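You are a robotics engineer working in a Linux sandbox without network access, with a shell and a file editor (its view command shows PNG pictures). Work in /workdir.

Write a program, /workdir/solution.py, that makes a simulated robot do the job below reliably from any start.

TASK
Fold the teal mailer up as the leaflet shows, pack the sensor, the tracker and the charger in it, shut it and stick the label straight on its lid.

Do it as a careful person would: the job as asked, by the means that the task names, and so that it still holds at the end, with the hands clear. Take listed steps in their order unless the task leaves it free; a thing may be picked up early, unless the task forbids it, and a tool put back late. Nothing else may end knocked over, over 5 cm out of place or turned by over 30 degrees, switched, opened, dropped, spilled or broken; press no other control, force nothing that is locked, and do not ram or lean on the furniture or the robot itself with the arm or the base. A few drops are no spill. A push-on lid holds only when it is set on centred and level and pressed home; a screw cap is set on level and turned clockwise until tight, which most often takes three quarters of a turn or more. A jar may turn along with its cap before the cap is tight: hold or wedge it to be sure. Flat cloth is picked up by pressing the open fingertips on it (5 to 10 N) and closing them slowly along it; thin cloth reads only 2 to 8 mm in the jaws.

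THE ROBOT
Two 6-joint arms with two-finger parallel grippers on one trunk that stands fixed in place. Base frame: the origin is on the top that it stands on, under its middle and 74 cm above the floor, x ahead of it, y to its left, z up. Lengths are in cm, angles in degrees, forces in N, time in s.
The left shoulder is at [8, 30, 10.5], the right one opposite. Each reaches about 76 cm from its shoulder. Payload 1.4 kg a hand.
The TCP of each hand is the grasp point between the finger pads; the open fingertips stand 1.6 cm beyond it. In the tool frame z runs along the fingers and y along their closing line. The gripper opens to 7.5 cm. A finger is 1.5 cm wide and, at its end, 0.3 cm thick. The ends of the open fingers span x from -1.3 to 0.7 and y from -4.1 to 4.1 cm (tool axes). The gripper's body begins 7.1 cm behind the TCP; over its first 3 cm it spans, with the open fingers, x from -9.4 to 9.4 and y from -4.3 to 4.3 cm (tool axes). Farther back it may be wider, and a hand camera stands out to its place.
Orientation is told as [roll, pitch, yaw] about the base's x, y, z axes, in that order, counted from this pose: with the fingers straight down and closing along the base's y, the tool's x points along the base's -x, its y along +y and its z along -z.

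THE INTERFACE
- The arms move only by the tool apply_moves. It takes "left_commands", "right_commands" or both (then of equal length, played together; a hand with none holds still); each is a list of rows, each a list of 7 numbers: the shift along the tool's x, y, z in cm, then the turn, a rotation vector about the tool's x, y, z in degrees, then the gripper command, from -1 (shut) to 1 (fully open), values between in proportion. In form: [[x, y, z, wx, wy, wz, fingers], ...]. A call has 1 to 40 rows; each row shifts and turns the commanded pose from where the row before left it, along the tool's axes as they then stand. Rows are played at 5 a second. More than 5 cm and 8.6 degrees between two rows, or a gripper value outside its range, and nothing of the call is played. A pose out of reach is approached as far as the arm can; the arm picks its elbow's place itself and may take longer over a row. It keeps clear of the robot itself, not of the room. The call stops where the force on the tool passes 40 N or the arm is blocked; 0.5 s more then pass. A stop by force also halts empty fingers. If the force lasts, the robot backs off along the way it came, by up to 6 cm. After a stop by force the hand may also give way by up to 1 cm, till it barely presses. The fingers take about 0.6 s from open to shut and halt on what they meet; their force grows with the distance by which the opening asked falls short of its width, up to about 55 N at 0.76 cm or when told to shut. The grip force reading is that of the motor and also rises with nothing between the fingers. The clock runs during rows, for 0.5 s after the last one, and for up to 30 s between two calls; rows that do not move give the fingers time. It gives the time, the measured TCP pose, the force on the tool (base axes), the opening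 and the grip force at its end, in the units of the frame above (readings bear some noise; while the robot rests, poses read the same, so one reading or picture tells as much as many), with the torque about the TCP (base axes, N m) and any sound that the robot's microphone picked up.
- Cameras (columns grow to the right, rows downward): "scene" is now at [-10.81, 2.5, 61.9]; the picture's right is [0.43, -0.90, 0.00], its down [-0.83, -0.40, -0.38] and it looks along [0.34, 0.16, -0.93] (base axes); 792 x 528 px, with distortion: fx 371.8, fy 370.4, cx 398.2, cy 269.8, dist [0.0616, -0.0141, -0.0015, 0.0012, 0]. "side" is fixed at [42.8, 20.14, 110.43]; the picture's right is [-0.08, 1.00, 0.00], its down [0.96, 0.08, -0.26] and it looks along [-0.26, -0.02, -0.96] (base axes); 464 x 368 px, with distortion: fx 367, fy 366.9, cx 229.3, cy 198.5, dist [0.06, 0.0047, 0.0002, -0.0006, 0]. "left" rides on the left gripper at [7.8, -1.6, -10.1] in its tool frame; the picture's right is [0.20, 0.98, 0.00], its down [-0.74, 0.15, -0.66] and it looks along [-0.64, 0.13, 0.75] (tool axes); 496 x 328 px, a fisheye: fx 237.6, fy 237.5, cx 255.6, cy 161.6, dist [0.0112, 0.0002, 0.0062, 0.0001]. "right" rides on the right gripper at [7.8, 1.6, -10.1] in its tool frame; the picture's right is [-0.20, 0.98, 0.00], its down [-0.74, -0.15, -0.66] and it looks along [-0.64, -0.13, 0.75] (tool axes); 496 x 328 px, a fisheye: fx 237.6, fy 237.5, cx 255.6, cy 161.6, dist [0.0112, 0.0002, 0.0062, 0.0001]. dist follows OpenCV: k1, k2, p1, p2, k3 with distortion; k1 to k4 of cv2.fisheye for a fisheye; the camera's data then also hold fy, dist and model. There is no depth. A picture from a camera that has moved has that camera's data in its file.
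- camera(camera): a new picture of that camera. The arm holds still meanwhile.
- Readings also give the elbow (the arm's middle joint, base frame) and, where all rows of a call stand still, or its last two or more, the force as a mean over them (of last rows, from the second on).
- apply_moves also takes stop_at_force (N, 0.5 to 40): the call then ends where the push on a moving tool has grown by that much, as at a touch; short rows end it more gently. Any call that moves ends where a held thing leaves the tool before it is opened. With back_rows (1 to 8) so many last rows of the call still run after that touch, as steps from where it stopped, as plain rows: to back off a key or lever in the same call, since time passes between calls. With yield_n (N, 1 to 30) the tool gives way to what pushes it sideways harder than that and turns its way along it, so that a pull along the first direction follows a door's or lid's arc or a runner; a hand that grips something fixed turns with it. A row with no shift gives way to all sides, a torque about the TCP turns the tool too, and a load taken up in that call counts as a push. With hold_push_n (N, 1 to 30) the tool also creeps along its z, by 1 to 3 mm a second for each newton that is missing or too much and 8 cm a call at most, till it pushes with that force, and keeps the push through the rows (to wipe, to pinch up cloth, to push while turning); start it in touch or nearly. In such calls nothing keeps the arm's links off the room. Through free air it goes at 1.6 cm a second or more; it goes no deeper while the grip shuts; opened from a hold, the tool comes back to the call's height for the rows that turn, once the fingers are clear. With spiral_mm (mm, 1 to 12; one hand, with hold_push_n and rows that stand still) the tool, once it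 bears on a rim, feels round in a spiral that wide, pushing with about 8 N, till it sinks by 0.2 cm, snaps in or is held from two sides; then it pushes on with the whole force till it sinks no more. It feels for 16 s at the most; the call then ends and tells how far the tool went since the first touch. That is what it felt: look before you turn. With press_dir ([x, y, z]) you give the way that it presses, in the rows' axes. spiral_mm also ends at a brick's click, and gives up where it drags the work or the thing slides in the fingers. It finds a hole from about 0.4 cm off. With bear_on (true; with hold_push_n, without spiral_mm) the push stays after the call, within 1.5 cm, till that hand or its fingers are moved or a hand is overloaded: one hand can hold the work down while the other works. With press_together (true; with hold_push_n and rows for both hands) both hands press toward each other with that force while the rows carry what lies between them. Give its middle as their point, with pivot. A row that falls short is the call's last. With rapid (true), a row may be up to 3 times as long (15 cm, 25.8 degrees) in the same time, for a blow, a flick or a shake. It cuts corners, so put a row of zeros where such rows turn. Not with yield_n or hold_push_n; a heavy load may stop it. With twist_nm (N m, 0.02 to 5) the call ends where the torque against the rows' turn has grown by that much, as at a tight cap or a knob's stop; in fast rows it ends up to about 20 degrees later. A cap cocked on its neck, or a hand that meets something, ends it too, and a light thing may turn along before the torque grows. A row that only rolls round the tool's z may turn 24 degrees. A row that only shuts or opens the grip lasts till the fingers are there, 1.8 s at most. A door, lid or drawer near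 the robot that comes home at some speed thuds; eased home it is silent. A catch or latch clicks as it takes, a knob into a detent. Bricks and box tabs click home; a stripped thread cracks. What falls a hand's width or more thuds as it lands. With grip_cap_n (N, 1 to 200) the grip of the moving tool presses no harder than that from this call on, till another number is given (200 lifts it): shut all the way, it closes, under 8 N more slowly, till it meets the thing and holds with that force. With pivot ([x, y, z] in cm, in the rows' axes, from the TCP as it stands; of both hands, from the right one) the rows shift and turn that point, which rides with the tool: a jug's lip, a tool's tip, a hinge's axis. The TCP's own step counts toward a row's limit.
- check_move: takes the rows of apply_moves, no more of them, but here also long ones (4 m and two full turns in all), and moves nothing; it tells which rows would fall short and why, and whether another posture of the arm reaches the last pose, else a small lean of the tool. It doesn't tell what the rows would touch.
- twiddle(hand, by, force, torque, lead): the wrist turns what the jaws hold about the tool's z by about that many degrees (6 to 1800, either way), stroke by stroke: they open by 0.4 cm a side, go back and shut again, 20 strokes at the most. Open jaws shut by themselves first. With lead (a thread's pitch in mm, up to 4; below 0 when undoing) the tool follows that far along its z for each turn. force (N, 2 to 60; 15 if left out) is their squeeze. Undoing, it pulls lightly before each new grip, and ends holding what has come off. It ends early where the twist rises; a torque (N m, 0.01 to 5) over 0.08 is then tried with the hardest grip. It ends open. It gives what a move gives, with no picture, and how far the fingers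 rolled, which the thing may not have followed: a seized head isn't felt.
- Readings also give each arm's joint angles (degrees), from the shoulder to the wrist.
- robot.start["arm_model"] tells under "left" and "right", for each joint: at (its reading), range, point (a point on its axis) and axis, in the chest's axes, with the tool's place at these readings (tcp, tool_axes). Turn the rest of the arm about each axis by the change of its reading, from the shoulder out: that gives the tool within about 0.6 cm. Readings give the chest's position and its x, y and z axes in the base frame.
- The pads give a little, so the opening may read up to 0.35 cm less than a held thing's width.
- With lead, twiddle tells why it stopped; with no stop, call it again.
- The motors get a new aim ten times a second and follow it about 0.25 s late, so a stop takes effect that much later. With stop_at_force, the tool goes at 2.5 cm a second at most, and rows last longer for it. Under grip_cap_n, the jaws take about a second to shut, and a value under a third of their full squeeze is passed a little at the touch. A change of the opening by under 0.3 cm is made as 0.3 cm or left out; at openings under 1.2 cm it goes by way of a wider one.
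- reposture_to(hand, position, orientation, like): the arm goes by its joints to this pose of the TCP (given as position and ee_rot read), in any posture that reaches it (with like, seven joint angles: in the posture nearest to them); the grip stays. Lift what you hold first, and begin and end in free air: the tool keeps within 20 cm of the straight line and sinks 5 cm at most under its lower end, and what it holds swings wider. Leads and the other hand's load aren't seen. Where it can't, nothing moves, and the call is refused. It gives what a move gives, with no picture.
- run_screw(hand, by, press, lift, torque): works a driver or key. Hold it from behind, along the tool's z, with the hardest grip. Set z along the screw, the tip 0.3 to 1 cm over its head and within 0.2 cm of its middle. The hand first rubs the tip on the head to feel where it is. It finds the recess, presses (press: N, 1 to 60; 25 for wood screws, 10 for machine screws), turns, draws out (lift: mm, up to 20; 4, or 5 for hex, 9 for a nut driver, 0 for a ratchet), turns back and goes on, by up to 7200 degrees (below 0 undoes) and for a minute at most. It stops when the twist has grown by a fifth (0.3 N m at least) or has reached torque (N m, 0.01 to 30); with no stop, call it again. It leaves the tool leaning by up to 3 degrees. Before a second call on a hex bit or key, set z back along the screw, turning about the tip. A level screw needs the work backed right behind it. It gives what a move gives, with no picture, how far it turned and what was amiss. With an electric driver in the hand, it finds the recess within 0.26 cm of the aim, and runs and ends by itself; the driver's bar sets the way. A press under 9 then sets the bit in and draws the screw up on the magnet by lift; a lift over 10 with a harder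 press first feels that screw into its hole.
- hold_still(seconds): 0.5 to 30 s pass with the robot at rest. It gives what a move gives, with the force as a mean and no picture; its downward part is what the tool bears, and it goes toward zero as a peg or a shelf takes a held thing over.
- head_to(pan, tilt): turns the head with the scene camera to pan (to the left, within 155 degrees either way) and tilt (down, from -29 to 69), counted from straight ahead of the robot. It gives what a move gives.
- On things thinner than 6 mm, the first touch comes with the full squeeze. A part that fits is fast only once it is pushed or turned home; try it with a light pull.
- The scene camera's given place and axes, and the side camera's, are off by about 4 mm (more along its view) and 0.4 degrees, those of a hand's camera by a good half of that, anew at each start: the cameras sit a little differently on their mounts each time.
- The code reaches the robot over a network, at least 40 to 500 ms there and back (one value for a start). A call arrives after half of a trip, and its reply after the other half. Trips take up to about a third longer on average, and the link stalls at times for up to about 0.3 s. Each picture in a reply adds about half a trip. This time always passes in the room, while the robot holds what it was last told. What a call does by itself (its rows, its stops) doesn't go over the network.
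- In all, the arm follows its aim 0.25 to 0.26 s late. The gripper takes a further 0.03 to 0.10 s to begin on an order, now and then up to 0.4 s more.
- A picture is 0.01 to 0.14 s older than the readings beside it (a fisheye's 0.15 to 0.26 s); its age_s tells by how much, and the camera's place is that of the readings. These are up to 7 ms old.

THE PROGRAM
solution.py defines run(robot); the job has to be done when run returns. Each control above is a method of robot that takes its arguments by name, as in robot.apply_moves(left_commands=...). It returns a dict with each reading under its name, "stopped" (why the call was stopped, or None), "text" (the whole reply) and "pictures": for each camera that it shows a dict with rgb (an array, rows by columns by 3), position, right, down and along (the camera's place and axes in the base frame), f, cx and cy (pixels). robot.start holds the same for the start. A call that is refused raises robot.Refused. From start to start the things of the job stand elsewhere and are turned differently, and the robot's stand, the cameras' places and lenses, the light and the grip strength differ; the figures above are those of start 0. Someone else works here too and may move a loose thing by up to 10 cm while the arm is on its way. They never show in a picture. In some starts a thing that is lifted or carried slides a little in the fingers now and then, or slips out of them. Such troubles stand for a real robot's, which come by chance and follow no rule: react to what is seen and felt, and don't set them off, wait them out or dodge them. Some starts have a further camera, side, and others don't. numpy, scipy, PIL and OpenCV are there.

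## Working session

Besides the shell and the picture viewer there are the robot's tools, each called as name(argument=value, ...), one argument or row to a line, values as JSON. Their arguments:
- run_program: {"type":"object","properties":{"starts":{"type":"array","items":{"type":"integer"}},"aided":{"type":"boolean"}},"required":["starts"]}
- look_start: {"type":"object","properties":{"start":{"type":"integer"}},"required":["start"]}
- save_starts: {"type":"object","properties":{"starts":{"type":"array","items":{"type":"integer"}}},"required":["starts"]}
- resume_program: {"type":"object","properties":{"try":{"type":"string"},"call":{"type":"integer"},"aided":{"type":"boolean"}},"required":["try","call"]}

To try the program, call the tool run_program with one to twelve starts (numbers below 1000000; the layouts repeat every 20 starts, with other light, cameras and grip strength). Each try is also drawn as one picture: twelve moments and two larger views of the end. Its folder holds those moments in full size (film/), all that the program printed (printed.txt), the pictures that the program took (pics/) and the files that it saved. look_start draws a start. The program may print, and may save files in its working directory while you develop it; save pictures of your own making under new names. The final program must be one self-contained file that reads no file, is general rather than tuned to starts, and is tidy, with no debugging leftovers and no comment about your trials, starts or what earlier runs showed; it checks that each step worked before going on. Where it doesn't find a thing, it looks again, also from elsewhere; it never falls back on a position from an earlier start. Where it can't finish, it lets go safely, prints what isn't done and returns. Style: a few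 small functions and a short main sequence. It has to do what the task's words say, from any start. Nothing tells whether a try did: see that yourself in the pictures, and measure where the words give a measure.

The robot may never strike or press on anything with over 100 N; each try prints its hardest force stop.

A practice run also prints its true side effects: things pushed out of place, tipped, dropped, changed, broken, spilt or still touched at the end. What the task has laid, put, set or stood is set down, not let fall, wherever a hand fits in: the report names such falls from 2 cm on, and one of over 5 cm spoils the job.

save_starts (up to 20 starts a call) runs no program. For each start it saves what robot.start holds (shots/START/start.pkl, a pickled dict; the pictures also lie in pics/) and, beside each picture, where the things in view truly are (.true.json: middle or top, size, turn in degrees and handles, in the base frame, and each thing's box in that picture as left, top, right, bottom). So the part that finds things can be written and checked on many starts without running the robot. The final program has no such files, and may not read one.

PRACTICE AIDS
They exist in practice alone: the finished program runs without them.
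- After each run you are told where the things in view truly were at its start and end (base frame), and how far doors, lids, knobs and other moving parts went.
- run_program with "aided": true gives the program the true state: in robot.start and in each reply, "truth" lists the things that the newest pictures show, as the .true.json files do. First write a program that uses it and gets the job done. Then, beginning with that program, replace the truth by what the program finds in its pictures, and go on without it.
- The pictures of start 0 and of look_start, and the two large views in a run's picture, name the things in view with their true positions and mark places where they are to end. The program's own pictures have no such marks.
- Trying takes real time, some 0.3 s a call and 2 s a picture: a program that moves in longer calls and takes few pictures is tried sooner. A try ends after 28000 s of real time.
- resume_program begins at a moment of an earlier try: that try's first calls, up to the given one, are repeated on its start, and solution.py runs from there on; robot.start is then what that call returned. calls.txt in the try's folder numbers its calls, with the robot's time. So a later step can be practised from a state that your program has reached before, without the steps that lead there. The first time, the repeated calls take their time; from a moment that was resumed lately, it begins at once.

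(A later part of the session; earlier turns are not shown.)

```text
truly, parts that move: teal mailer right front ear turns from 90 (shut) to 0 (open) degrees: -0 at the start, -70.1 to 155.5 on the way, 89.5 at the end; teal mailer front wall turns from 90 (shut) to 0 (open) degrees: 0 at the start, 0 to 158.5 on the way, 89.4 at the end; teal mailer left front ear turns from 90 (shut) to 0 (open) degrees: -0 at the start, -70.1 to 156.5 on the way, 89.5 at the end; teal mailer right outer wall turns from 90 (shut) to 0 (open) degrees: -0 at the start, -0.4 to 90.5 on the way, 89.6 at the end; teal mailer right wall top turns from 90 (shut) to 0 (open) degrees: 0 at the start, 0 to 98.9 on the way, 87.8 at the end; teal mailer right inner wall turns from 90 (shut) to 0 (open) degrees: 0 at the start, 0 to 96.2 on the way, 91.6 at the end; teal mailer left inner wall turns from 90 (shut) to 0 (open) degrees: 0 at the start, 0 to 107.5 on the way, 93.9 at the end; teal mailer left outer wall turns from 90 (shut) to 0 (open) degrees: -0 at the start, -0.1 to 90.5 on the way, 89.6 at the end

start 102: the program ran to its end; ended at 1309 s after 547 calls; force stops 0; side effects: none; picture: runs/058_start102/film.png
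truly, at the start (base frame, cm): teal mailer middle [19.9, 12.6, 0.2], turned 69.0 degrees; sensor middle [22.1, -22.8, 0.9], turned 82.0 degrees; teal mailer inside top [19.5, 12.7, 0.3], turned 69.0 degrees; tracker middle [14.3, -18.1, 0.9], turned 56.0 degrees; charger middle [1.8, -13.3, 0.9], turned 132.0 degrees; label middle [11.5, 49.9, 7.5], turned 62.0 degrees; teal mailer right front ear middle [32.3, 20.7, 0.2], turned to -0.0 degrees (shut 90.0, open 0.0); teal mailer right inner wall middle [27.0, 31.2, 0.2], turned to 0.0 degrees (shut 90.0, open 0.0); teal mailer right wall top middle [25.8, 28.0, 0.2], turned to 0.0 degrees (shut 90.0, open 0.0); teal mailer right outer wall middle [24.5, 24.7, 0.2], turned to -0.0 degrees (shut 90.0, open 0.0); teal mailer front wall middle [28.1, 9.4, 0.2], turned to 0.0 degrees (shut 90.0, open 0.0); teal mailer right back ear middle [16.1, 26.8, 0.2], turned to 0.0 degrees (shut 90.0, open 0.0); teal mailer back wall middle [11.7, 15.7, 0.2], turned to -0.0 degrees (shut 90.0, open 0.0); teal mailer left front ear middle [23.7, -1.7, 0.2], turned to -0.0 degrees (shut 90.0, open 0.0); teal mailer right lid wing middle [7.5, 29.1, 0.2], turned to 0.0 degrees (shut 90.0, open 0.0); teal mailer left inner wall middle [12.8, -6.1, 0.2], turned to 0.0 degrees (shut 90.0, open 0.0)
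truly, at the end (base frame, cm): teal mailer middle [25.6, -5.2, 0.2], turned 36.0 degrees; teal mailer inside top [25.3, -4.9, 0.3], turned 36.0 degrees; charger middle [20.2, -7.5, 1.2], turned 123.0 degrees; label middle [26.4, -3.8, 6.4], turned -145.0 degrees; teal mailer left front ear middle [19.8, -13.4, 3.2], turned to 89.5 degrees (shut 90.0, open 0.0); teal mailer front wall middle [28.9, -9.8, 3.3], turned to 89.5 degrees (shut 90.0, open 0.0); teal mailer tuck flap middle [28.8, -9.5, 3.2], turned to 88.1 degrees (shut 90.0, open 0.0); teal mailer left wall top middle [17.9, -10.8, 6.5], turned to 87.2 degrees (shut 90.0, open 0.0); teal mailer left lid wing middle [18.5, -10.3, 3.9], turned to 89.1 degrees (shut 90.0, open 0.0); teal mailer left outer wall middle [17.6, -11.0, 3.3], turned to 89.6 degrees (shut 90.0, open 0.0); teal mailer left inner wall middle [18.2, -10.6, 3.4], turned to 92.2 degrees (shut 90.0, open 0.0); teal mailer lid middle [25.5, -5.2, 6.2], turned to 91.5 degrees (shut 90.0, open 0.0); teal mailer left back ear middle [16.1, -8.3, 3.1], turned to 89.5 degrees (shut 90.0, open 0.0); label feeder middle [7.9, 51.8, 3.8], turned 62.0 degrees; teal mailer right back ear middle [31.4, 2.9, 3.1], turned to 89.5 degrees (shut 90.0, open 0.0); teal mailer right front ear middle [35.1, -2.1, 3.2], turned to 89.5 degrees (shut 90.0, open 0.0)
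truly, parts that move: teal mailer right front ear turns from 90 (shut) to 0 (open) degrees: -0 at the start, -74 to 156.6 on the way, 89.5 at the end; teal mailer right inner wall turns from 90 (shut) to 0 (open) degrees: 0 at the start, 0 to 99.1 on the way, 93.7 at the end; teal mailer right wall top turns from 90 (shut) to 0 (open) degrees: 0 at the start, 0 to 98.7 on the way, 85.6 at the end; teal mailer right outer wall turns from 90 (shut) to 0 (open) degrees: -0 at the start, -0.4 to 90.5 on the way, 89.6 at the end; teal mailer front wall turns from 90 (shut) to 0 (open) degrees: 0 at the start, 0 to 159.7 on the way, 89.5 at the end; teal mailer right back ear turns from 90 (shut) to 0 (open) degrees: 0 at the start, -76.4 to 157.9 on the way, 89.5 at the end; teal mailer back wall turns from 90 (shut) to 0 (open) degrees: -0 at the start, -0 to 160.5 on the way, 90.9 at the end; teal mailer left front ear turns from 90 (shut) to 0 (open) degrees: -0 at the start, -74 to 155.9 on the way, 89.5 at the end

start 103: the program ran to its end; ended at 1128 s after 518 calls; force stops 0; side effects: none; picture: runs/058_start103/film.png
truly, at the start (base frame, cm): teal mailer middle [23.0, 18.9, 0.2], turned 84.0 degrees; sensor middle [24.0, -12.9, 0.9], turned 67.0 degrees; teal mailer inside top [22.6, 19.0, 0.3], turned 84.0 degrees; tracker middle [11.5, -12.6, 0.9], turned 77.0 degrees; charger middle [2.4, -13.5, 0.9], turned 102.0 degrees; label middle [4.3, 49.1, 7.5], turned 64.0 degrees; teal mailer right front ear middle [32.9, 30.0, 0.2], turned to -0.0 degrees (shut 90.0, open 0.0); teal mailer front wall middle [31.7, 18.0, 0.2], turned to 0.0 degrees (shut 90.0, open 0.0); teal mailer right outer wall middle [24.4, 31.8, 0.2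], turned to -0.0 degrees (shut 90.0, open 0.0); teal mailer right wall top middle [24.7, 35.3, 0.2], turned to 0.0 degrees (shut 90.0, open 0.0); teal mailer right inner wall middle [25.1, 38.7, 0.2], turned to 0.0 degrees (shut 90.0, open 0.0); teal mailer right back ear middle [15.6, 31.7, 0.2], turned to 0.0 degrees (shut 90.0, open 0.0); teal mailer left front ear middle [30.4, 6.1, 0.2], turned to -0.0 degrees (shut 90.0, open 0.0); teal mailer back wall middle [14.3, 19.8, 0.2], turned to -0.0 degrees (shut 90.0, open 0.0); teal mailer left outer wall middle [21.7, 6.0, 0.2], turned to -0.0 degrees (shut 90.0, open 0.0); teal mailer left wall top middle [21.3, 2.5, 0.2], turned to 0.0 degrees (shut 90.0, open 0.0)
truly, at the end (base frame, cm): teal mailer middle [25.9, -5.7, 0.2], turned 34.0 degrees; sensor middle [30.2, -2.1, 1.2], turned 125.0 degrees; teal mailer inside top [25.7, -5.4, 0.3], turned 34.0 degrees; charger middle [20.9, -7.9, 1.2], turned 123.0 degrees; label middle [27.2, -4.0, 6.4], turned -148.0 degrees; teal mailer front wall middle [29.1, -10.4, 3.3], turned to 89.5 degrees (shut 90.0, open 0.0); teal mailer left front ear middle [19.9, -13.7, 3.2], turned to 89.5 degrees (shut 90.0, open 0.0); teal mailer tuck flap middle [29.0, -10.1, 3.2], turned to 88.1 degrees (shut 90.0, open 0.0); teal mailer left wall top middle [18.1, -11.1, 6.5], turned to 87.6 degrees (shut 90.0, open 0.0); teal mailer left lid wing middle [18.7, -10.5, 3.9], turned to 90.4 degrees (shut 90.0, open 0.0); teal mailer left outer wall middle [17.8, -11.2, 3.3], turned to 89.6 degrees (shut 90.0, open 0.0); teal mailer left inner wall middle [18.4, -10.8, 3.4], turned to 91.7 degrees (shut 90.0, open 0.0); teal mailer lid middle [25.9, -5.7, 6.2], turned to 91.5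 degrees (shut 90.0, open 0.0); teal mailer left back ear middle [16.3, -8.5, 3.1], turned to 89.5 degrees (shut 90.0, open 0.0); teal mailer right front ear middle [35.6, -3.0, 3.2], turned to 89.5 degrees (shut 90.0, open 0.0); teal mailer right back ear middle [32.1, 2.2, 3.1], turned to 89.5 degrees (shut 90.0, open 0.0)
truly, parts that move: teal mailer right front ear turns from 90 (shut) to 0 (open) degrees: -0 at the start, -72.2 to 157 on the way, 89.5 at the end; teal mailer front wall turns from 90 (shut) to 0 (open) degrees: 0 at the start, 0 to 159.2 on the way, 89.5 at the end; teal mailer right outer wall turns from 90 (shut) to 0 (open) degrees: -0 at the start, -0.4 to 90.5 on the way, 89.6 at the end; teal mailer right wall top turns from 90 (shut) to 0 (open) degrees: 0 at the start, 0 to 98.6 on the way, 87 at the end; teal mailer right inner wall turns from 90 (shut) to 0 (open) degrees: 0 at the start, 0 to 110 on the way, 92.3 at the end; teal mailer right back ear turns from 90 (shut) to 0 (open) degrees: 0 at the start, -75.8 to 157.3 on the way, 89.5 at the end; teal mailer left front ear turns from 90 (shut) to 0 (open) degrees: -0 at the start, -72.2 to 156.8 on the way, 89.5 at the end; teal mailer back wall turns from 90 (shut) to 0 (open) degrees: -0 at the start, -0.1 to 160.3 on the way, 90.9 at the end

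start 104: the program ran to its end; ended at 1153 s after 525 calls; force stops 0; side effects: none; picture: runs/058_start104/film.png
truly, at the start (base frame, cm): teal mailer middle [22.8, 17.2, 0.2], turned 83.0 degrees; sensor middle [26.7, -13.6, 0.9], turned 115.0 degrees; teal mailer inside top [22.4, 17.3, 0.3], turned 83.0 degrees; tracker middle [13.5, -13.5, 0.9], turned 80.0 degrees; charger middle [4.4, -9.0, 0.9], turned 90.0 degrees; label middle [-1.4, 56.8, 7.5], turned 100.0 degrees; teal mailer right front ear middle [32.9, 28.0, 0.2], turned to -0.0 degrees (shut 90.0, open 0.0); teal mailer right outer wall middle [24.4, 30.1, 0.2], turned to -0.0 degrees (shut 90.0, open 0.0); teal mailer front wall middle [31.5, 16.1, 0.2], turned to 0.0 degrees (shut 90.0, open 0.0); teal mailer right wall top middle [24.8, 33.6, 0.2], turned to 0.0 degrees (shut 90.0, open 0.0); teal mailer right inner wall middle [25.3, 37.0, 0.2], turned to 0.0 degrees (shut 90.0, open 0.0); teal mailer right back ear middle [15.7, 30.2, 0.2], turned to 0.0 degrees (shut 90.0, open 0.0); teal mailer left front ear middle [29.9, 4.2, 0.2], turned to -0.0 degrees (shut 90.0, open 0.0); teal mailer back wall middle [14.0, 18.3, 0.2], turned to -0.0 degrees (shut 90.0, open 0.0); teal mailer left outer wall middle [21.1, 4.3, 0.2], turned to -0.0 degrees (shut 90.0, open 0.0); teal mailer right lid wing middle [6.8, 30.4, 0.2], turned to 0.0 degrees (shut 90.0, open 0.0)
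truly, at the end (base frame, cm): teal mailer middle [25.8, -5.7, 0.2], turned 35.0 degrees; sensor middle [30.3, -1.7, 1.2], turned 125.0 degrees; teal mailer inside top [25.6, -5.3, 0.3], turned 35.0 degrees; charger middle [21.5, -7.8, 1.2], turned 124.0 degrees; label middle [27.0, -4.8, 6.4], turned -146.0 degrees; teal mailer front wall middle [29.1, -10.3, 3.3], turned to 89.4 degrees (shut 90.0, open 0.0); teal mailer left front ear middle [19.9, -13.7, 3.2], turned to 89.5 degrees (shut 90.0, open 0.0); teal mailer tuck flap middle [28.9, -10.1, 3.2], turned to 88.1 degrees (shut 90.0, open 0.0); teal mailer left wall top middle [18.0, -11.1, 6.5], turned to 86.3 degrees (shut 90.0, open 0.0); teal mailer left lid wing middle [18.7, -10.6, 3.9], turned to 90.5 degrees (shut 90.0, open 0.0); teal mailer left inner wall middle [18.3, -10.9, 3.4], turned to 93.1 degrees (shut 90.0, open 0.0); teal mailer left outer wall middle [17.8, -11.3, 3.3], turned to 89.6 degrees (shut 90.0, open 0.0); teal mailer lid middle [25.8, -5.6, 6.2], turned to 91.5 degrees (shut 90.0, open 0.0); teal mailer left back ear middle [16.3, -8.6, 3.1], turned to 89.5 degrees (shut 90.0, open 0.0); teal mailer right front ear middle [35.4, -2.8, 3.2], turned to 89.5 degrees (shut 90.0, open 0.0); teal mailer right back ear middle [31.8, 2.3, 3.1], turned to 89.5 degrees (shut 90.0, open 0.0)
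truly, parts that move: teal mailer right front ear turns from 90 (shut) to 0 (open) degrees: -0 at the start, -69.2 to 156.6 on the way, 89.5 at the end; teal mailer right outer wall turns from 90 (shut) to 0 (open) degrees: -0 at the start, -0.4 to 90.5 on the way, 89.6 at the end; teal mailer front wall turns from 90 (shut) to 0 (open) degrees: 0 at the start, -0.1 to 158.3 on the way, 89.4 at the end; teal mailer right wall top turns from 90 (shut) to 0 (open) degrees: 0 at the start, 0 to 98.9 on the way, 85.8 at the end; teal mailer right inner wall turns from 90 (shut) to 0 (open) degrees: 0 at the start, 0 to 109.5 on the way, 93.5 at the end; teal mailer right back ear turns from 90 (shut) to 0 (open) degrees: 0 at the start, -75.9 to 157.1 on the way, 89.5 at the end; teal mailer left front ear turns from 90 (shut) to 0 (open) degrees: -0 at the start, -69.2 to 156.7 on the way, 89.5 at the end; teal mailer back wall turns from 90 (shut) to 0 (open) degrees: -0 at the start, -0 to 160.3 on the way, 90.9 at the end

start 105: the program ran to its end; ended at 1316 s after 552 calls; force stops 1, the hardest at 40 N; side effects: none; picture: runs/058_start105/film.png
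truly, at the start (base frame, cm): teal mailer middle [20.9, 21.1, 0.2], turned 89.0 degrees; sensor middle [22.9, -8.3, 0.9], turned 99.0 degrees; teal mailer inside top [20.5, 21.1, 0.3], turned 89.0 degrees; tracker middle [13.7, -9.1, 0.9], turned 117.0 degrees; charger middle [3.3, -13.0, 0.9], turned 123.0 degrees; label middle [5.5, 50.1, 7.5], turned 108.0 degrees; teal mailer right front ear middle [29.7, 33.0, 0.2], turned to -0.0 degrees (shut 90.0, open 0.0); teal mailer front wall middle [29.6, 21.0, 0.2], turned to 0.0 degrees (shut 90.0, open 0.0); teal mailer right outer wall middle [21.0, 34.1, 0.2], turned to -0.0 degrees (shut 90.0, open 0.0); teal mailer right wall top middle [21.1, 37.6, 0.2], turned to 0.0 degrees (shut 90.0, open 0.0); teal mailer right inner wall middle [21.1, 41.1, 0.2], turned to 0.0 degrees (shut 90.0, open 0.0); teal mailer left front ear middle [29.4, 9.1, 0.2], turned to -0.0 degrees (shut 90.0, open 0.0); teal mailer right back ear middle [12.3, 33.2, 0.2], turned to 0.0 degrees (shut 90.0, open 0.0); teal mailer left outer wall middle [20.7, 8.1, 0.2], turned to -0.0 degrees (shut 90.0, open 0.0); teal mailer back wall middle [12.1, 21.2, 0.2], turned to -0.0 degrees (shut 90.0, open 0.0); teal mailer left wall top middle [20.7, 4.7, 0.2], turned to 0.0 degrees (shut 90.0, open 0.0)
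truly, at the end (base frame, cm): teal mailer middle [25.6, -5.5, 0.2], turned 34.0 degrees; teal mailer inside top [25.4, -5.2, 0.3], turned 34.0 degrees; label middle [26.6, -4.7, 6.4], turned -148.0 degrees; teal mailer front wall middle [28.8, -10.2, 3.3], turned to 89.5 degrees (shut 90.0, open 0.0); teal mailer tuck flap middle [28.6, -10.0, 3.2], turned to 88.2 degrees (shut 90.0, open 0.0); teal mailer left wall top middle [17.7, -10.8, 6.5], turned to 87.4 degrees (shut 90.0, open 0.0); teal mailer left lid wing middle [18.3, -10.3, 3.9], turned to 91.0 degrees (shut 90.0, open 0.0); teal mailer left inner wall middle [18.0, -10.6, 3.4], turned to 91.9 degrees (shut 90.0, open 0.0); teal mailer left outer wall middle [17.4, -11.0, 3.3], turned to 89.6 degrees (shut 90.0, open 0.0); teal mailer lid middle [25.6, -5.5, 6.2], turned to 91.4 degrees (shut 90.0, open 0.0); teal mailer right wall top middle [33.5, -0.2, 6.5], turned to 85.0 degrees (shut 90.0, open 0.0); teal mailer right lid wing middle [32.7, -0.6, 3.9], turned to 90.7 degrees (shut 90.0, open 0.0); teal mailer right inner wall middle [33.2, -0.4, 3.4], turned to 94.3 degrees (shut 90.0, open 0.0); teal mailer right outer wall middle [33.8, 0.0, 3.3], turned to 89.6 degrees (shut 90.0, open 0.0); label feeder middle [1.7, 48.8, 3.8], turned 108.0 degrees; teal mailer back wall middle [22.5, -0.9, 3.3], turned to 90.9 degrees (shut 90.0, open 0.0)
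truly, parts that move: teal mailer right front ear turns from 90 (shut) to 0 (open) degrees: -0 at the start, -75.2 to 157.1 on the way, 89.5 at the end; teal mailer front wall turns from 90 (shut) to 0 (open) degrees: 0 at the start, -4.3 to 160.1 on the way, 89.5 at the end; teal mailer right outer wall turns from 90 (shut) to 0 (open) degrees: -0 at the start, -0.5 to 90.6 on the way, 89.6 at the end; teal mailer right wall top turns from 90 (shut) to 0 (open) degrees: 0 at the start, -0.1 to 97.6 on the way, 85 at the end; teal mailer right inner wall turns from 90 (shut) to 0 (open) degrees: 0 at the start, 0 to 97.6 on the way, 94.3 at the end; teal mailer left front ear turns from 90 (shut) to 0 (open) degrees: -0 at the start, -75.2 to 156.2 on the way, 89.5 at the end; teal mailer right back ear turns from 90 (shut) to 0 (open) degrees: 0 at the start, -75.6 to 156.3 on the way, 89.5 at the end; teal mailer left outer wall turns from 90 (shut) to 0 (open) degrees: -0 at the start, -0.1 to 90.5 on the way, 89.6 at the end

start 106: the program ran to its end; ended at 1128 s after 521 calls; force stops 0; side effects: none; picture: runs/058_start106/film.png
truly, at the start (base frame, cm): teal mailer middle [23.1, 20.3, 0.2], turned 111.0 degrees; sensor middle [22.5, -16.7, 0.9], turned 109.0 degrees; teal mailer inside top [22.7, 20.2, 0.3], turned 111.0 degrees; tracker middle [13.1, -9.2, 0.9], turned 58.0 degrees; charger middle [4.2, -13.1, 0.9], turned 77.0 degrees; label middle [13.8, 54.4, 7.5], turned 126.0 degrees; teal mailer front wall middle [31.2, 23.6, 0.2], turned to 0.0 degrees (shut 90.0, open 0.0); teal mailer right front ear middle [26.7, 34.7, 0.2], turned to -0.0 degrees (shut 90.0, open 0.0); teal mailer left front ear middle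 [35.5, 12.4, 0.2], turned to -0.0 degrees (shut 90.0, open 0.0); teal mailer right outer wall middle [18.3, 32.4, 0.2], turned to -0.0 degrees (shut 90.0, open 0.0); teal mailer right wall top middle [17.0, 35.7, 0.2], turned to 0.0 degrees (shut 90.0, open 0.0); teal mailer left outer wall middle [27.8, 8.2, 0.2], turned to -0.0 degrees (shut 90.0, open 0.0); teal mailer right inner wall middle [15.8, 38.9, 0.2], turned to 0.0 degrees (shut 90.0, open 0.0); teal mailer left wall top middle [29.1, 5.0, 0.2], turned to 0.0 degrees (shut 90.0, open 0.0); teal mailer back wall middle [14.9, 17.1, 0.2], turned to -0.0 degrees (shut 90.0, open 0.0); teal mailer left inner wall middle [30.3, 1.8, 0.2], turned to 0.0 degrees (shut 90.0, open 0.0)
truly, at the end (base frame, cm): teal mailer middle [25.6, -5.5, 0.2], turned 34.0 degrees; sensor middle [29.9, -1.8, 1.2], turned -57.0 degrees; teal mailer inside top [25.3, -5.2, 0.3], turned 34.0 degrees; charger middle [20.9, -7.8, 1.2], turned 124.0 degrees; label middle [26.4, -4.5, 6.4], turned -144.0 degrees; teal mailer front wall middle [28.8, -10.2, 3.3], turned to 89.4 degrees (shut 90.0, open 0.0); teal mailer left front ear middle [19.5, -13.5, 3.2], turned to 89.5 degrees (shut 90.0, open 0.0); teal mailer tuck flap middle [28.6, -10.0, 3.2], turned to 88.1 degrees (shut 90.0, open 0.0); teal mailer left wall top middle [17.7, -10.9, 6.5], turned to 86.3 degrees (shut 90.0, open 0.0); teal mailer left lid wing middle [18.3, -10.4, 3.9], turned to 89.6 degrees (shut 90.0, open 0.0); teal mailer left inner wall middle [18.0, -10.7, 3.4], turned to 93.0 degrees (shut 90.0, open 0.0); teal mailer left outer wall middle [17.4, -11.1, 3.3], turned to 89.6 degrees (shut 90.0, open 0.0); teal mailer lid middle [25.5, -5.5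, 6.2], turned to 91.5 degrees (shut 90.0, open 0.0); label feeder middle [10.5, 52.1, 3.8], turned 126.0 degrees; teal mailer left back ear middle [16.0, -8.4, 3.1], turned to 89.5 degrees (shut 90.0, open 0.0); teal mailer right front ear middle [35.2, -2.8, 3.2], turned to 89.5 degrees (shut 90.0, open 0.0)
truly, parts that move: teal mailer front wall turns from 90 (shut) to 0 (open) degrees: 0 at the start, 0 to 154.2 on the way, 89.4 at the end; teal mailer right front ear turns from 90 (shut) to 0 (open) degrees: -0 at the start, -56 to 156.1 on the way, 89.5 at the end; teal mailer left front ear turns from 90 (shut) to 0 (open) degrees: -0 at the start, -56 to 156.6 on the way, 89.5 at the end; teal mailer right outer wall turns from 90 (shut) to 0 (open) degrees: -0 at the start, -0.5 to 90.5 on the way, 89.6 at the end; teal mailer right wall top turns from 90 (shut) to 0 (open) degrees: 0 at the start, -0.1 to 99 on the way, 87.4 at the end; teal mailer left outer wall turns from 90 (shut) to 0 (open) degrees: -0 at the start, -0.1 to 90.5 on the way, 89.6 at the end; teal mailer right inner wall turns from 90 (shut) to 0 (open) degrees: 0 at the start, 0 to 95.3 on the way, 91.9 at the end; teal mailer left wall top turns from 90 (shut) to 0 (open) degrees: 0 at the start, 0 to 98.9 on the way, 86.3 at the end

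start 109: the program ran to its end; ended at 1326 s after 539 calls; force stops 0; side effects: none; picture: runs/058_start109/film.png
truly, at the start (base frame, cm): teal mailer middle [20.6, 16.5, 0.2], turned 113.0 degrees; sensor middle [27.3, -13.9, 0.9], turned 128.0 degrees; teal mailer inside top [20.3, 16.4, 0.3], turned 113.0 degrees; tracker middle [17.7, -15.9, 0.9], turned 77.0 degrees; charger middle [3.1, -14.0, 0.9], turned 117.0 degrees; label middle [16.9, 51.1, 7.5], turned 88.0 degrees; teal mailer front wall middle [28.7, 19.9, 0.2], turned to 0.0 degrees (shut 90.0, open 0.0); teal mailer right front ear middle [24.0, 30.9, 0.2], turned to -0.0 degrees (shut 90.0, open 0.0); teal mailer left front ear middle [33.2, 8.8, 0.2], turned to -0.0 degrees (shut 90.0, open 0.0); teal mailer right outer wall middle [15.6, 28.5, 0.2], turned to -0.0 degrees (shut 90.0, open 0.0); teal mailer right inner wall middle [12.9, 34.9, 0.2], turned to 0.0 degrees (shut 90.0, open 0.0); teal mailer left outer wall middle [25.6, 4.5, 0.2], turned to -0.0 degrees (shut 90.0, open 0.0); teal mailer left inner wall middle [28.3, -1.8, 0.2], turned to 0.0 degrees (shut 90.0, open 0.0); teal mailer left wall top middle [27.0, 1.3, 0.2], turned to 0.0 degrees (shut 90.0, open 0.0); teal mailer back wall middle [12.5, 13.1, 0.2], turned to -0.0 degrees (shut 90.0, open 0.0); teal mailer right back ear middle [8.0, 24.3, 0.2], turned to 0.0 degrees (shut 90.0, open 0.0)
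truly, at the end (base frame, cm): teal mailer middle [25.5, -5.5, 0.2], turned 36.0 degrees; sensor middle [29.6, -2.0, 1.2], turned 128.0 degrees; teal mailer inside top [25.3, -5.2, 0.3], turned 36.0 degrees; charger middle [19.9, -7.6, 1.2], turned 124.0 degrees; label middle [26.2, -4.2, 6.4], turned -146.0 degrees; teal mailer left front ear middle [19.7, -13.7, 3.2], turned to 89.5 degrees (shut 90.0, open 0.0); teal mailer front wall middle [28.8, -10.1, 3.3], turned to 89.4 degrees (shut 90.0, open 0.0); teal mailer tuck flap middle [28.7, -9.9, 3.2], turned to 88.1 degrees (shut 90.0, open 0.0); teal mailer left wall top middle [17.8, -11.1, 6.5], turned to 89.6 degrees (shut 90.0, open 0.0); label feeder middle [12.9, 51.3, 3.8], turned 88.0 degrees; teal mailer left lid wing middle [18.4, -10.5, 3.9], turned to 89.1 degrees (shut 90.0, open 0.0); teal mailer left outer wall middle [17.5, -11.3, 3.3], turned to 89.6 degrees (shut 90.0, open 0.0); teal mailer left inner wall middle [18.1, -10.9, 3.4], turned to 89.8 degrees (shut 90.0, open 0.0); teal mailer lid middle [25.5, -5.5, 6.2], turned to 91.5 degrees (shut 90.0, open 0.0); teal mailer right back ear middle [31.4, 2.5, 3.1], turned to 89.5 degrees (shut 90.0, open 0.0); teal mailer right front ear middle [35.1, -2.6, 3.2], turned to 89.5 degrees (shut 90.0, open 0.0)
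truly, parts that move: teal mailer front wall turns from 90 (shut) to 0 (open) degrees: 0 at the start, 0 to 158.3 on the way, 89.4 at the end; teal mailer right front ear turns from 90 (shut) to 0 (open) degrees: -0 at the start, -69.6 to 156.6 on the way, 89.5 at the end; teal mailer left front ear turns from 90 (shut) to 0 (open) degrees: -0 at the start, -69.6 to 155.6 on the way, 89.5 at the end; teal mailer right outer wall turns from 90 (shut) to 0 (open) degrees: -0 at the start, -0.9 to 90.5 on the way, 89.6 at the end; teal mailer right inner wall turns from 90 (shut) to 0 (open) degrees: 0 at the start, 0 to 95.8 on the way, 91.3 at the end; teal mailer left outer wall turns from 90 (shut) to 0 (open) degrees: -0 at the start, -0.1 to 90.5 on the way, 89.6 at the end; teal mailer left inner wall turns from 90 (shut) to 0 (open) degrees: 0 at the start, 0 to 94.1 on the way, 89.8 at the end; teal mailer left wall top turns from 90 (shut) to 0 (open) degrees: 0 at the start, 0 to 99.3 on the way, 89.6 at the end

start 110: the program ran to its end; ended at 1132 s after 526 calls; force stops 0; side effects: none; picture: runs/058_start110/film.png
truly, at the start (base frame, cm): teal mailer middle [23.6, 23.1, 0.2], turned 96.0 degrees; sensor middle [23.2, -17.6, 0.9], turned 116.0 degrees; teal mailer inside top [23.2, 23.0, 0.3], turned 96.0 degrees; tracker middle [14.3, -10.1, 0.9], turned 104.0 degrees; charger middle [3.5, -11.0, 0.9], turned 114.0 degrees; label middle [2.0, 48.1, 7.5], turned 85.0 degrees; teal mailer front wall middle [32.3, 24.0, 0.2], turned to 0.0 degrees (shut 90.0, open 0.0); teal mailer right front ear middle [30.9, 35.9, 0.2], turned to -0.0 degrees (shut 90.0, open 0.0); teal mailer left front ear middle [33.4, 12.0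, 0.2], turned to -0.0 degrees (shut 90.0, open 0.0); teal mailer right outer wall middle [22.2, 36.0, 0.2], turned to -0.0 degrees (shut 90.0, open 0.0); teal mailer right wall top middle [21.8, 39.5, 0.2], turned to 0.0 degrees (shut 90.0, open 0.0); teal mailer right inner wall middle [21.5, 42.9, 0.2], turned to 0.0 degrees (shut 90.0, open 0.0); teal mailer left outer wall middle [24.9, 10.1, 0.2], turned to -0.0 degrees (shut 90.0, open 0.0); teal mailer back wall middle [14.8, 22.1, 0.2], turned to -0.0 degrees (shut 90.0, open 0.0); teal mailer left wall top middle [25.3, 6.7, 0.2], turned to 0.0 degrees (shut 90.0, open 0.0); teal mailer left inner wall middle [25.7, 3.3, 0.2], turned to 0.0 degrees (shut 90.0, open 0.0)
truly, at the end (base frame, cm): teal mailer middle [25.8, -5.8, 0.2], turned 34.0 degrees; sensor middle [30.1, -1.8, 1.2], turned 124.0 degrees; teal mailer inside top [25.5, -5.5, 0.3], turned 34.0 degrees; charger middle [21.6, -8.3, 1.2], turned 122.0 degrees; label middle [26.4, -4.5, 6.4], turned -145.0 degrees; teal mailer front wall middle [29.0, -10.5, 3.3], turned to 89.5 degrees (shut 90.0, open 0.0); teal mailer left front ear middle [19.7, -13.8, 3.2], turned to 89.5 degrees (shut 90.0, open 0.0); teal mailer tuck flap middle [28.8, -10.3, 3.2], turned to 88.1 degrees (shut 90.0, open 0.0); teal mailer left wall top middle [17.9, -11.2, 6.5], turned to 86.7 degrees (shut 90.0, open 0.0); teal mailer left lid wing middle [18.5, -10.6, 3.9], turned to 90.8 degrees (shut 90.0, open 0.0); teal mailer left inner wall middle [18.2, -10.9, 3.4], turned to 92.6 degrees (shut 90.0, open 0.0); teal mailer left outer wall middle [17.6, -11.4, 3.3], turned to 89.6 degrees (shut 90.0, open 0.0); teal mailer lid middle [25.7, -5.8, 6.2], turned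 to 91.5 degrees (shut 90.0, open 0.0); teal mailer left back ear middle [16.2, -8.6, 3.1], turned to 89.5 degrees (shut 90.0, open 0.0); teal mailer right front ear middle [35.4, -3.1, 3.2], turned to 89.5 degrees (shut 90.0, open 0.0); teal mailer right back ear middle [31.9, 2.1, 3.1], turned to 89.5 degrees (shut 90.0, open 0.0)
truly, parts that move: teal mailer front wall turns from 90 (shut) to 0 (open) degrees: 0 at the start, 0 to 153.6 on the way, 89.5 at the end; teal mailer right front ear turns from 90 (shut) to 0 (open) degrees: -0 at the start, -53.8 to 157.5 on the way, 89.5 at the end; teal mailer left front ear turns from 90 (shut) to 0 (open) degrees: -0 at the start, -53.8 to 156.9 on the way, 89.5 at the end; teal mailer right outer wall turns from 90 (shut) to 0 (open) degrees: -0 at the start, -0.3 to 90.5 on the way, 89.6 at the end; teal mailer right wall top turns from 90 (shut) to 0 (open) degrees: 0 at the start, 0 to 98.8 on the way, 87.3 at the end; teal mailer right inner wall turns from 90 (shut) to 0 (open) degrees: 0 at the start, 0 to 94.4 on the way, 92 at the end; teal mailer left outer wall turns from 90 (shut) to 0 (open) degrees: -0 at the start, -0.1 to 90.5 on the way, 89.6 at the end; teal mailer back wall turns from 90 (shut) to 0 (open) degrees: -0 at the start, -0.1 to 160.5 on the way, 90.9 at the end

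start 111: the program ran to its end; ended at 1539 s after 621 calls; force stops 0; side effects: none; picture: runs/058_start111/film.png
truly, at the start (base frame, cm): teal mailer middle [25.8, 9.1, 0.2], turned 92.0 degrees; sensor middle [24.7, -21.1, 0.9], turned 88.0 degrees; teal mailer inside top [25.4, 9.1, 0.3], turned 92.0 degrees; tracker middle [13.4, -19.8, 0.9], turned 118.0 degrees; charger middle [1.3, -14.4, 0.9], turned 87.0 degrees; label middle [13.2, 53.2, 7.5], turned 119.0 degrees; teal mailer right front ear middle [34.1, 21.3, 0.2], turned to -0.0 degrees (shut 90.0, open 0.0); teal mailer right inner wall middle [25.3, 29.0, 0.2], turned to 0.0 degrees (shut 90.0, open 0.0); teal mailer right wall top middle [25.4, 25.6, 0.2], turned to 0.0 degrees (shut 90.0, open 0.0); teal mailer right outer wall middle [25.5, 22.1, 0.2], turned to -0.0 degrees (shut 90.0, open 0.0); teal mailer front wall middle [34.6, 9.3, 0.2], turned to -0.0 degrees (shut 90.0, open 0.0); teal mailer left inner wall middle [26.4, -10.8, 0.2], turned to 0.0 degrees (shut 90.0, open 0.0); teal mailer right back ear middle [16.8, 20.8, 0.2], turned to 0.0 degrees (shut 90.0, open 0.0); teal mailer left wall top middle [26.3, -7.4, 0.2], turned to 0.0 degrees (shut 90.0, open 0.0); teal mailer left front ear middle [34.8, -2.6, 0.2], turned to -0.0 degrees (shut 90.0, open 0.0); teal mailer left outer wall middle [26.2, -3.9, 0.2], turned to -0.0 degrees (shut 90.0, open 0.0)
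truly, at the end (base frame, cm): teal mailer middle [26.0, -5.4, 0.2], turned 35.0 degrees; sensor middle [29.9, -1.6, 1.2], turned 124.0 degrees; teal mailer inside top [25.8, -5.1, 0.3], turned 35.0 degrees; charger middle [21.2, -8.5, 1.2], turned 124.0 degrees; label middle [13.2, 53.2, 7.5], turned 119.0 degrees; teal mailer left front ear middle [20.0, -13.5, 3.2], turned to 89.5 degrees (shut 90.0, open 0.0); teal mailer front wall middle [29.3, -10.1, 3.3], turned to 89.5 degrees (shut 90.0, open 0.0); teal mailer tuck flap middle [29.1, -9.8, 3.2], turned to 88.1 degrees (shut 90.0, open 0.0); teal mailer left wall top middle [18.2, -10.9, 6.5], turned to 87.0 degrees (shut 90.0, open 0.0); teal mailer left lid wing middle [18.8, -10.3, 3.9], turned to 89.1 degrees (shut 90.0, open 0.0); teal mailer left outer wall middle [17.9, -11.0, 3.3], turned to 89.6 degrees (shut 90.0, open 0.0); teal mailer left inner wall middle [18.5, -10.6, 3.4], turned to 92.3 degrees (shut 90.0, open 0.0); teal mailer lid middle [26.0, -5.4, 6.2], turned to 91.5 degrees (shut 90.0, open 0.0); label feeder middle [9.7, 51.2, 3.8], turned 119.0 degrees; teal mailer right front ear middle [35.6, -2.6, 3.2], turned to 89.5 degrees (shut 90.0, open 0.0); teal mailer right back ear middle [32.0, 2.6, 3.1], turned to 89.5 degrees (shut 90.0, open 0.0)
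truly, parts that move: teal mailer right front ear turns from 90 (shut) to 0 (open) degrees: -0 at the start, -78.5 to 156.8 on the way, 89.5 at the end; teal mailer right inner wall turns from 90 (shut) to 0 (open) degrees: 0 at the start, 0 to 99.1 on the way, 94 at the end; teal mailer right wall top turns from 90 (shut) to 0 (open) degrees: 0 at the start, 0 to 97.7 on the way, 85.3 at the end; teal mailer right outer wall turns from 90 (shut) to 0 (open) degrees: -0 at the start, -0.4 to 90.6 on the way, 89.6 at the end; teal mailer front wall turns from 90 (shut) to 0 (open) degrees: -0 at the start, -2.4 to 161.1 on the way, 89.5 at the end; teal mailer left inner wall turns from 90 (shut) to 0 (open) degrees: 0 at the start, 0 to 99.8 on the way, 92.3 at the end; teal mailer right back ear turns from 90 (shut) to 0 (open) degrees: 0 at the start, -75.6 to 157 on the way, 89.5 at the end; teal mailer left wall top turns from 90 (shut) to 0 (open) degrees: 0 at the start, 0 to 99.1 on the way, 87 at the end

start 112: the program ran to its end; ended at 1424 s after 583 calls; force stops 0; side effects: none; picture: runs/058_start112/film.png
truly, at the start (base frame, cm): teal mailer middle [21.9, 18.1, 0.2], turned 119.0 degrees; sensor middle [22.1, -15.2, 0.9], turned 74.0 degrees; teal mailer inside top [21.6, 17.9, 0.3], turned 119.0 degrees; tracker middle [13.0, -16.4, 0.9], turned 87.0 degrees; charger middle [3.3, -10.4, 0.9], turned 64.0 degrees; label middle [14.9, 51.8, 7.5], turned 59.0 degrees; teal mailer front wall middle [29.7, 22.2, 0.2], turned to 0.0 degrees (shut 90.0, open 0.0); teal mailer right front ear middle [23.8, 32.7, 0.2], turned to -0.0 degrees (shut 90.0, open 0.0); teal mailer left front ear middle [35.3, 11.7, 0.2],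 turned to -0.0 degrees (shut 90.0, open 0.0); teal mailer right outer wall middle [15.7, 29.5, 0.2], turned to -0.0 degrees (shut 90.0, open 0.0); teal mailer left outer wall middle [28.2, 6.6, 0.2], turned to -0.0 degrees (shut 90.0, open 0.0); teal mailer left wall top middle [29.8, 3.6, 0.2], turned to 0.0 degrees (shut 90.0, open 0.0); teal mailer left inner wall middle [31.5, 0.6, 0.2], turned to 0.0 degrees (shut 90.0, open 0.0); teal mailer back wall middle [14.2, 13.8, 0.2], turned to -0.0 degrees (shut 90.0, open 0.0); teal mailer right back ear middle [8.6, 24.5, 0.2], turned to 0.0 degrees (shut 90.0, open 0.0); teal mailer left back ear middle [20.1, 3.4, 0.2], turned to 0.0 degrees (shut 90.0, open 0.0)
truly, at the end (base frame, cm): teal mailer middle [25.6, -5.5, 0.2], turned 35.0 degrees; sensor middle [29.9, -1.3, 1.2], turned 125.0 degrees; teal mailer inside top [25.4, -5.2, 0.3], turned 35.0 degrees; charger middle [21.1, -7.3, 1.2], turned 121.0 degrees; label middle [26.6, -4.0, 6.4], turned -145.0 degrees; teal mailer left front ear middle [19.7, -13.6, 3.2], turned to 89.5 degrees (shut 90.0, open 0.0); teal mailer front wall middle [28.9, -10.1, 3.3], turned to 89.5 degrees (shut 90.0, open 0.0); teal mailer tuck flap middle [28.7, -9.9, 3.2], turned to 88.1 degrees (shut 90.0, open 0.0); teal mailer left wall top middle [17.9, -11.0, 6.5], turned to 86.2 degrees (shut 90.0, open 0.0); teal mailer left lid wing middle [18.5, -10.4, 3.9], turned to 91.1 degrees (shut 90.0, open 0.0); teal mailer left outer wall middle [17.6, -11.2, 3.3], turned to 89.6 degrees (shut 90.0, open 0.0); teal mailer left inner wall middle [18.2, -10.7, 3.4], turned to 93.1 degrees (shut 90.0, open 0.0); teal mailer lid middle [25.6, -5.4, 6.2], turned to 91.5 degrees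 (shut 90.0, open 0.0); label feeder middle [11.4, 53.9, 3.8], turned 59.0 degrees; teal mailer left back ear middle [16.1, -8.4, 3.1], turned to 89.5 degrees (shut 90.0, open 0.0); teal mailer right front ear middle [35.2, -2.6, 3.2], turned to 89.5 degrees (shut 90.0, open 0.0)
truly, parts that move: teal mailer front wall turns from 90 (shut) to 0 (open) degrees: 0 at the start, 0 to 147.4 on the way, 89.5 at the end; teal mailer right front ear turns from 90 (shut) to 0 (open) degrees: -0 at the start, -29.3 to 156.7 on the way, 89.5 at the end; teal mailer left front ear turns from 90 (shut) to 0 (open) degrees: -0 at the start, -29.3 to 157.6 on the way, 89.5 at the end; teal mailer right outer wall turns from 90 (shut) to 0 (open) degrees: -0 at the start, -0.5 to 90.5 on the way, 89.6 at the end; teal mailer left outer wall turns from 90 (shut) to 0 (open) degrees: -0 at the start, -0.1 to 90.5 on the way, 89.6 at the end; teal mailer left wall top turns from 90 (shut) to 0 (open) degrees: 0 at the start, 0 to 99 on the way, 86.2 at the end; teal mailer left inner wall turns from 90 (shut) to 0 (open) degrees: 0 at the start, 0 to 99.6 on the way, 93.1 at the end; teal mailer back wall turns from 90 (shut) to 0 (open) degrees: -0 at the start, -0.1 to 159.9 on the way, 90.9 at the end
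```

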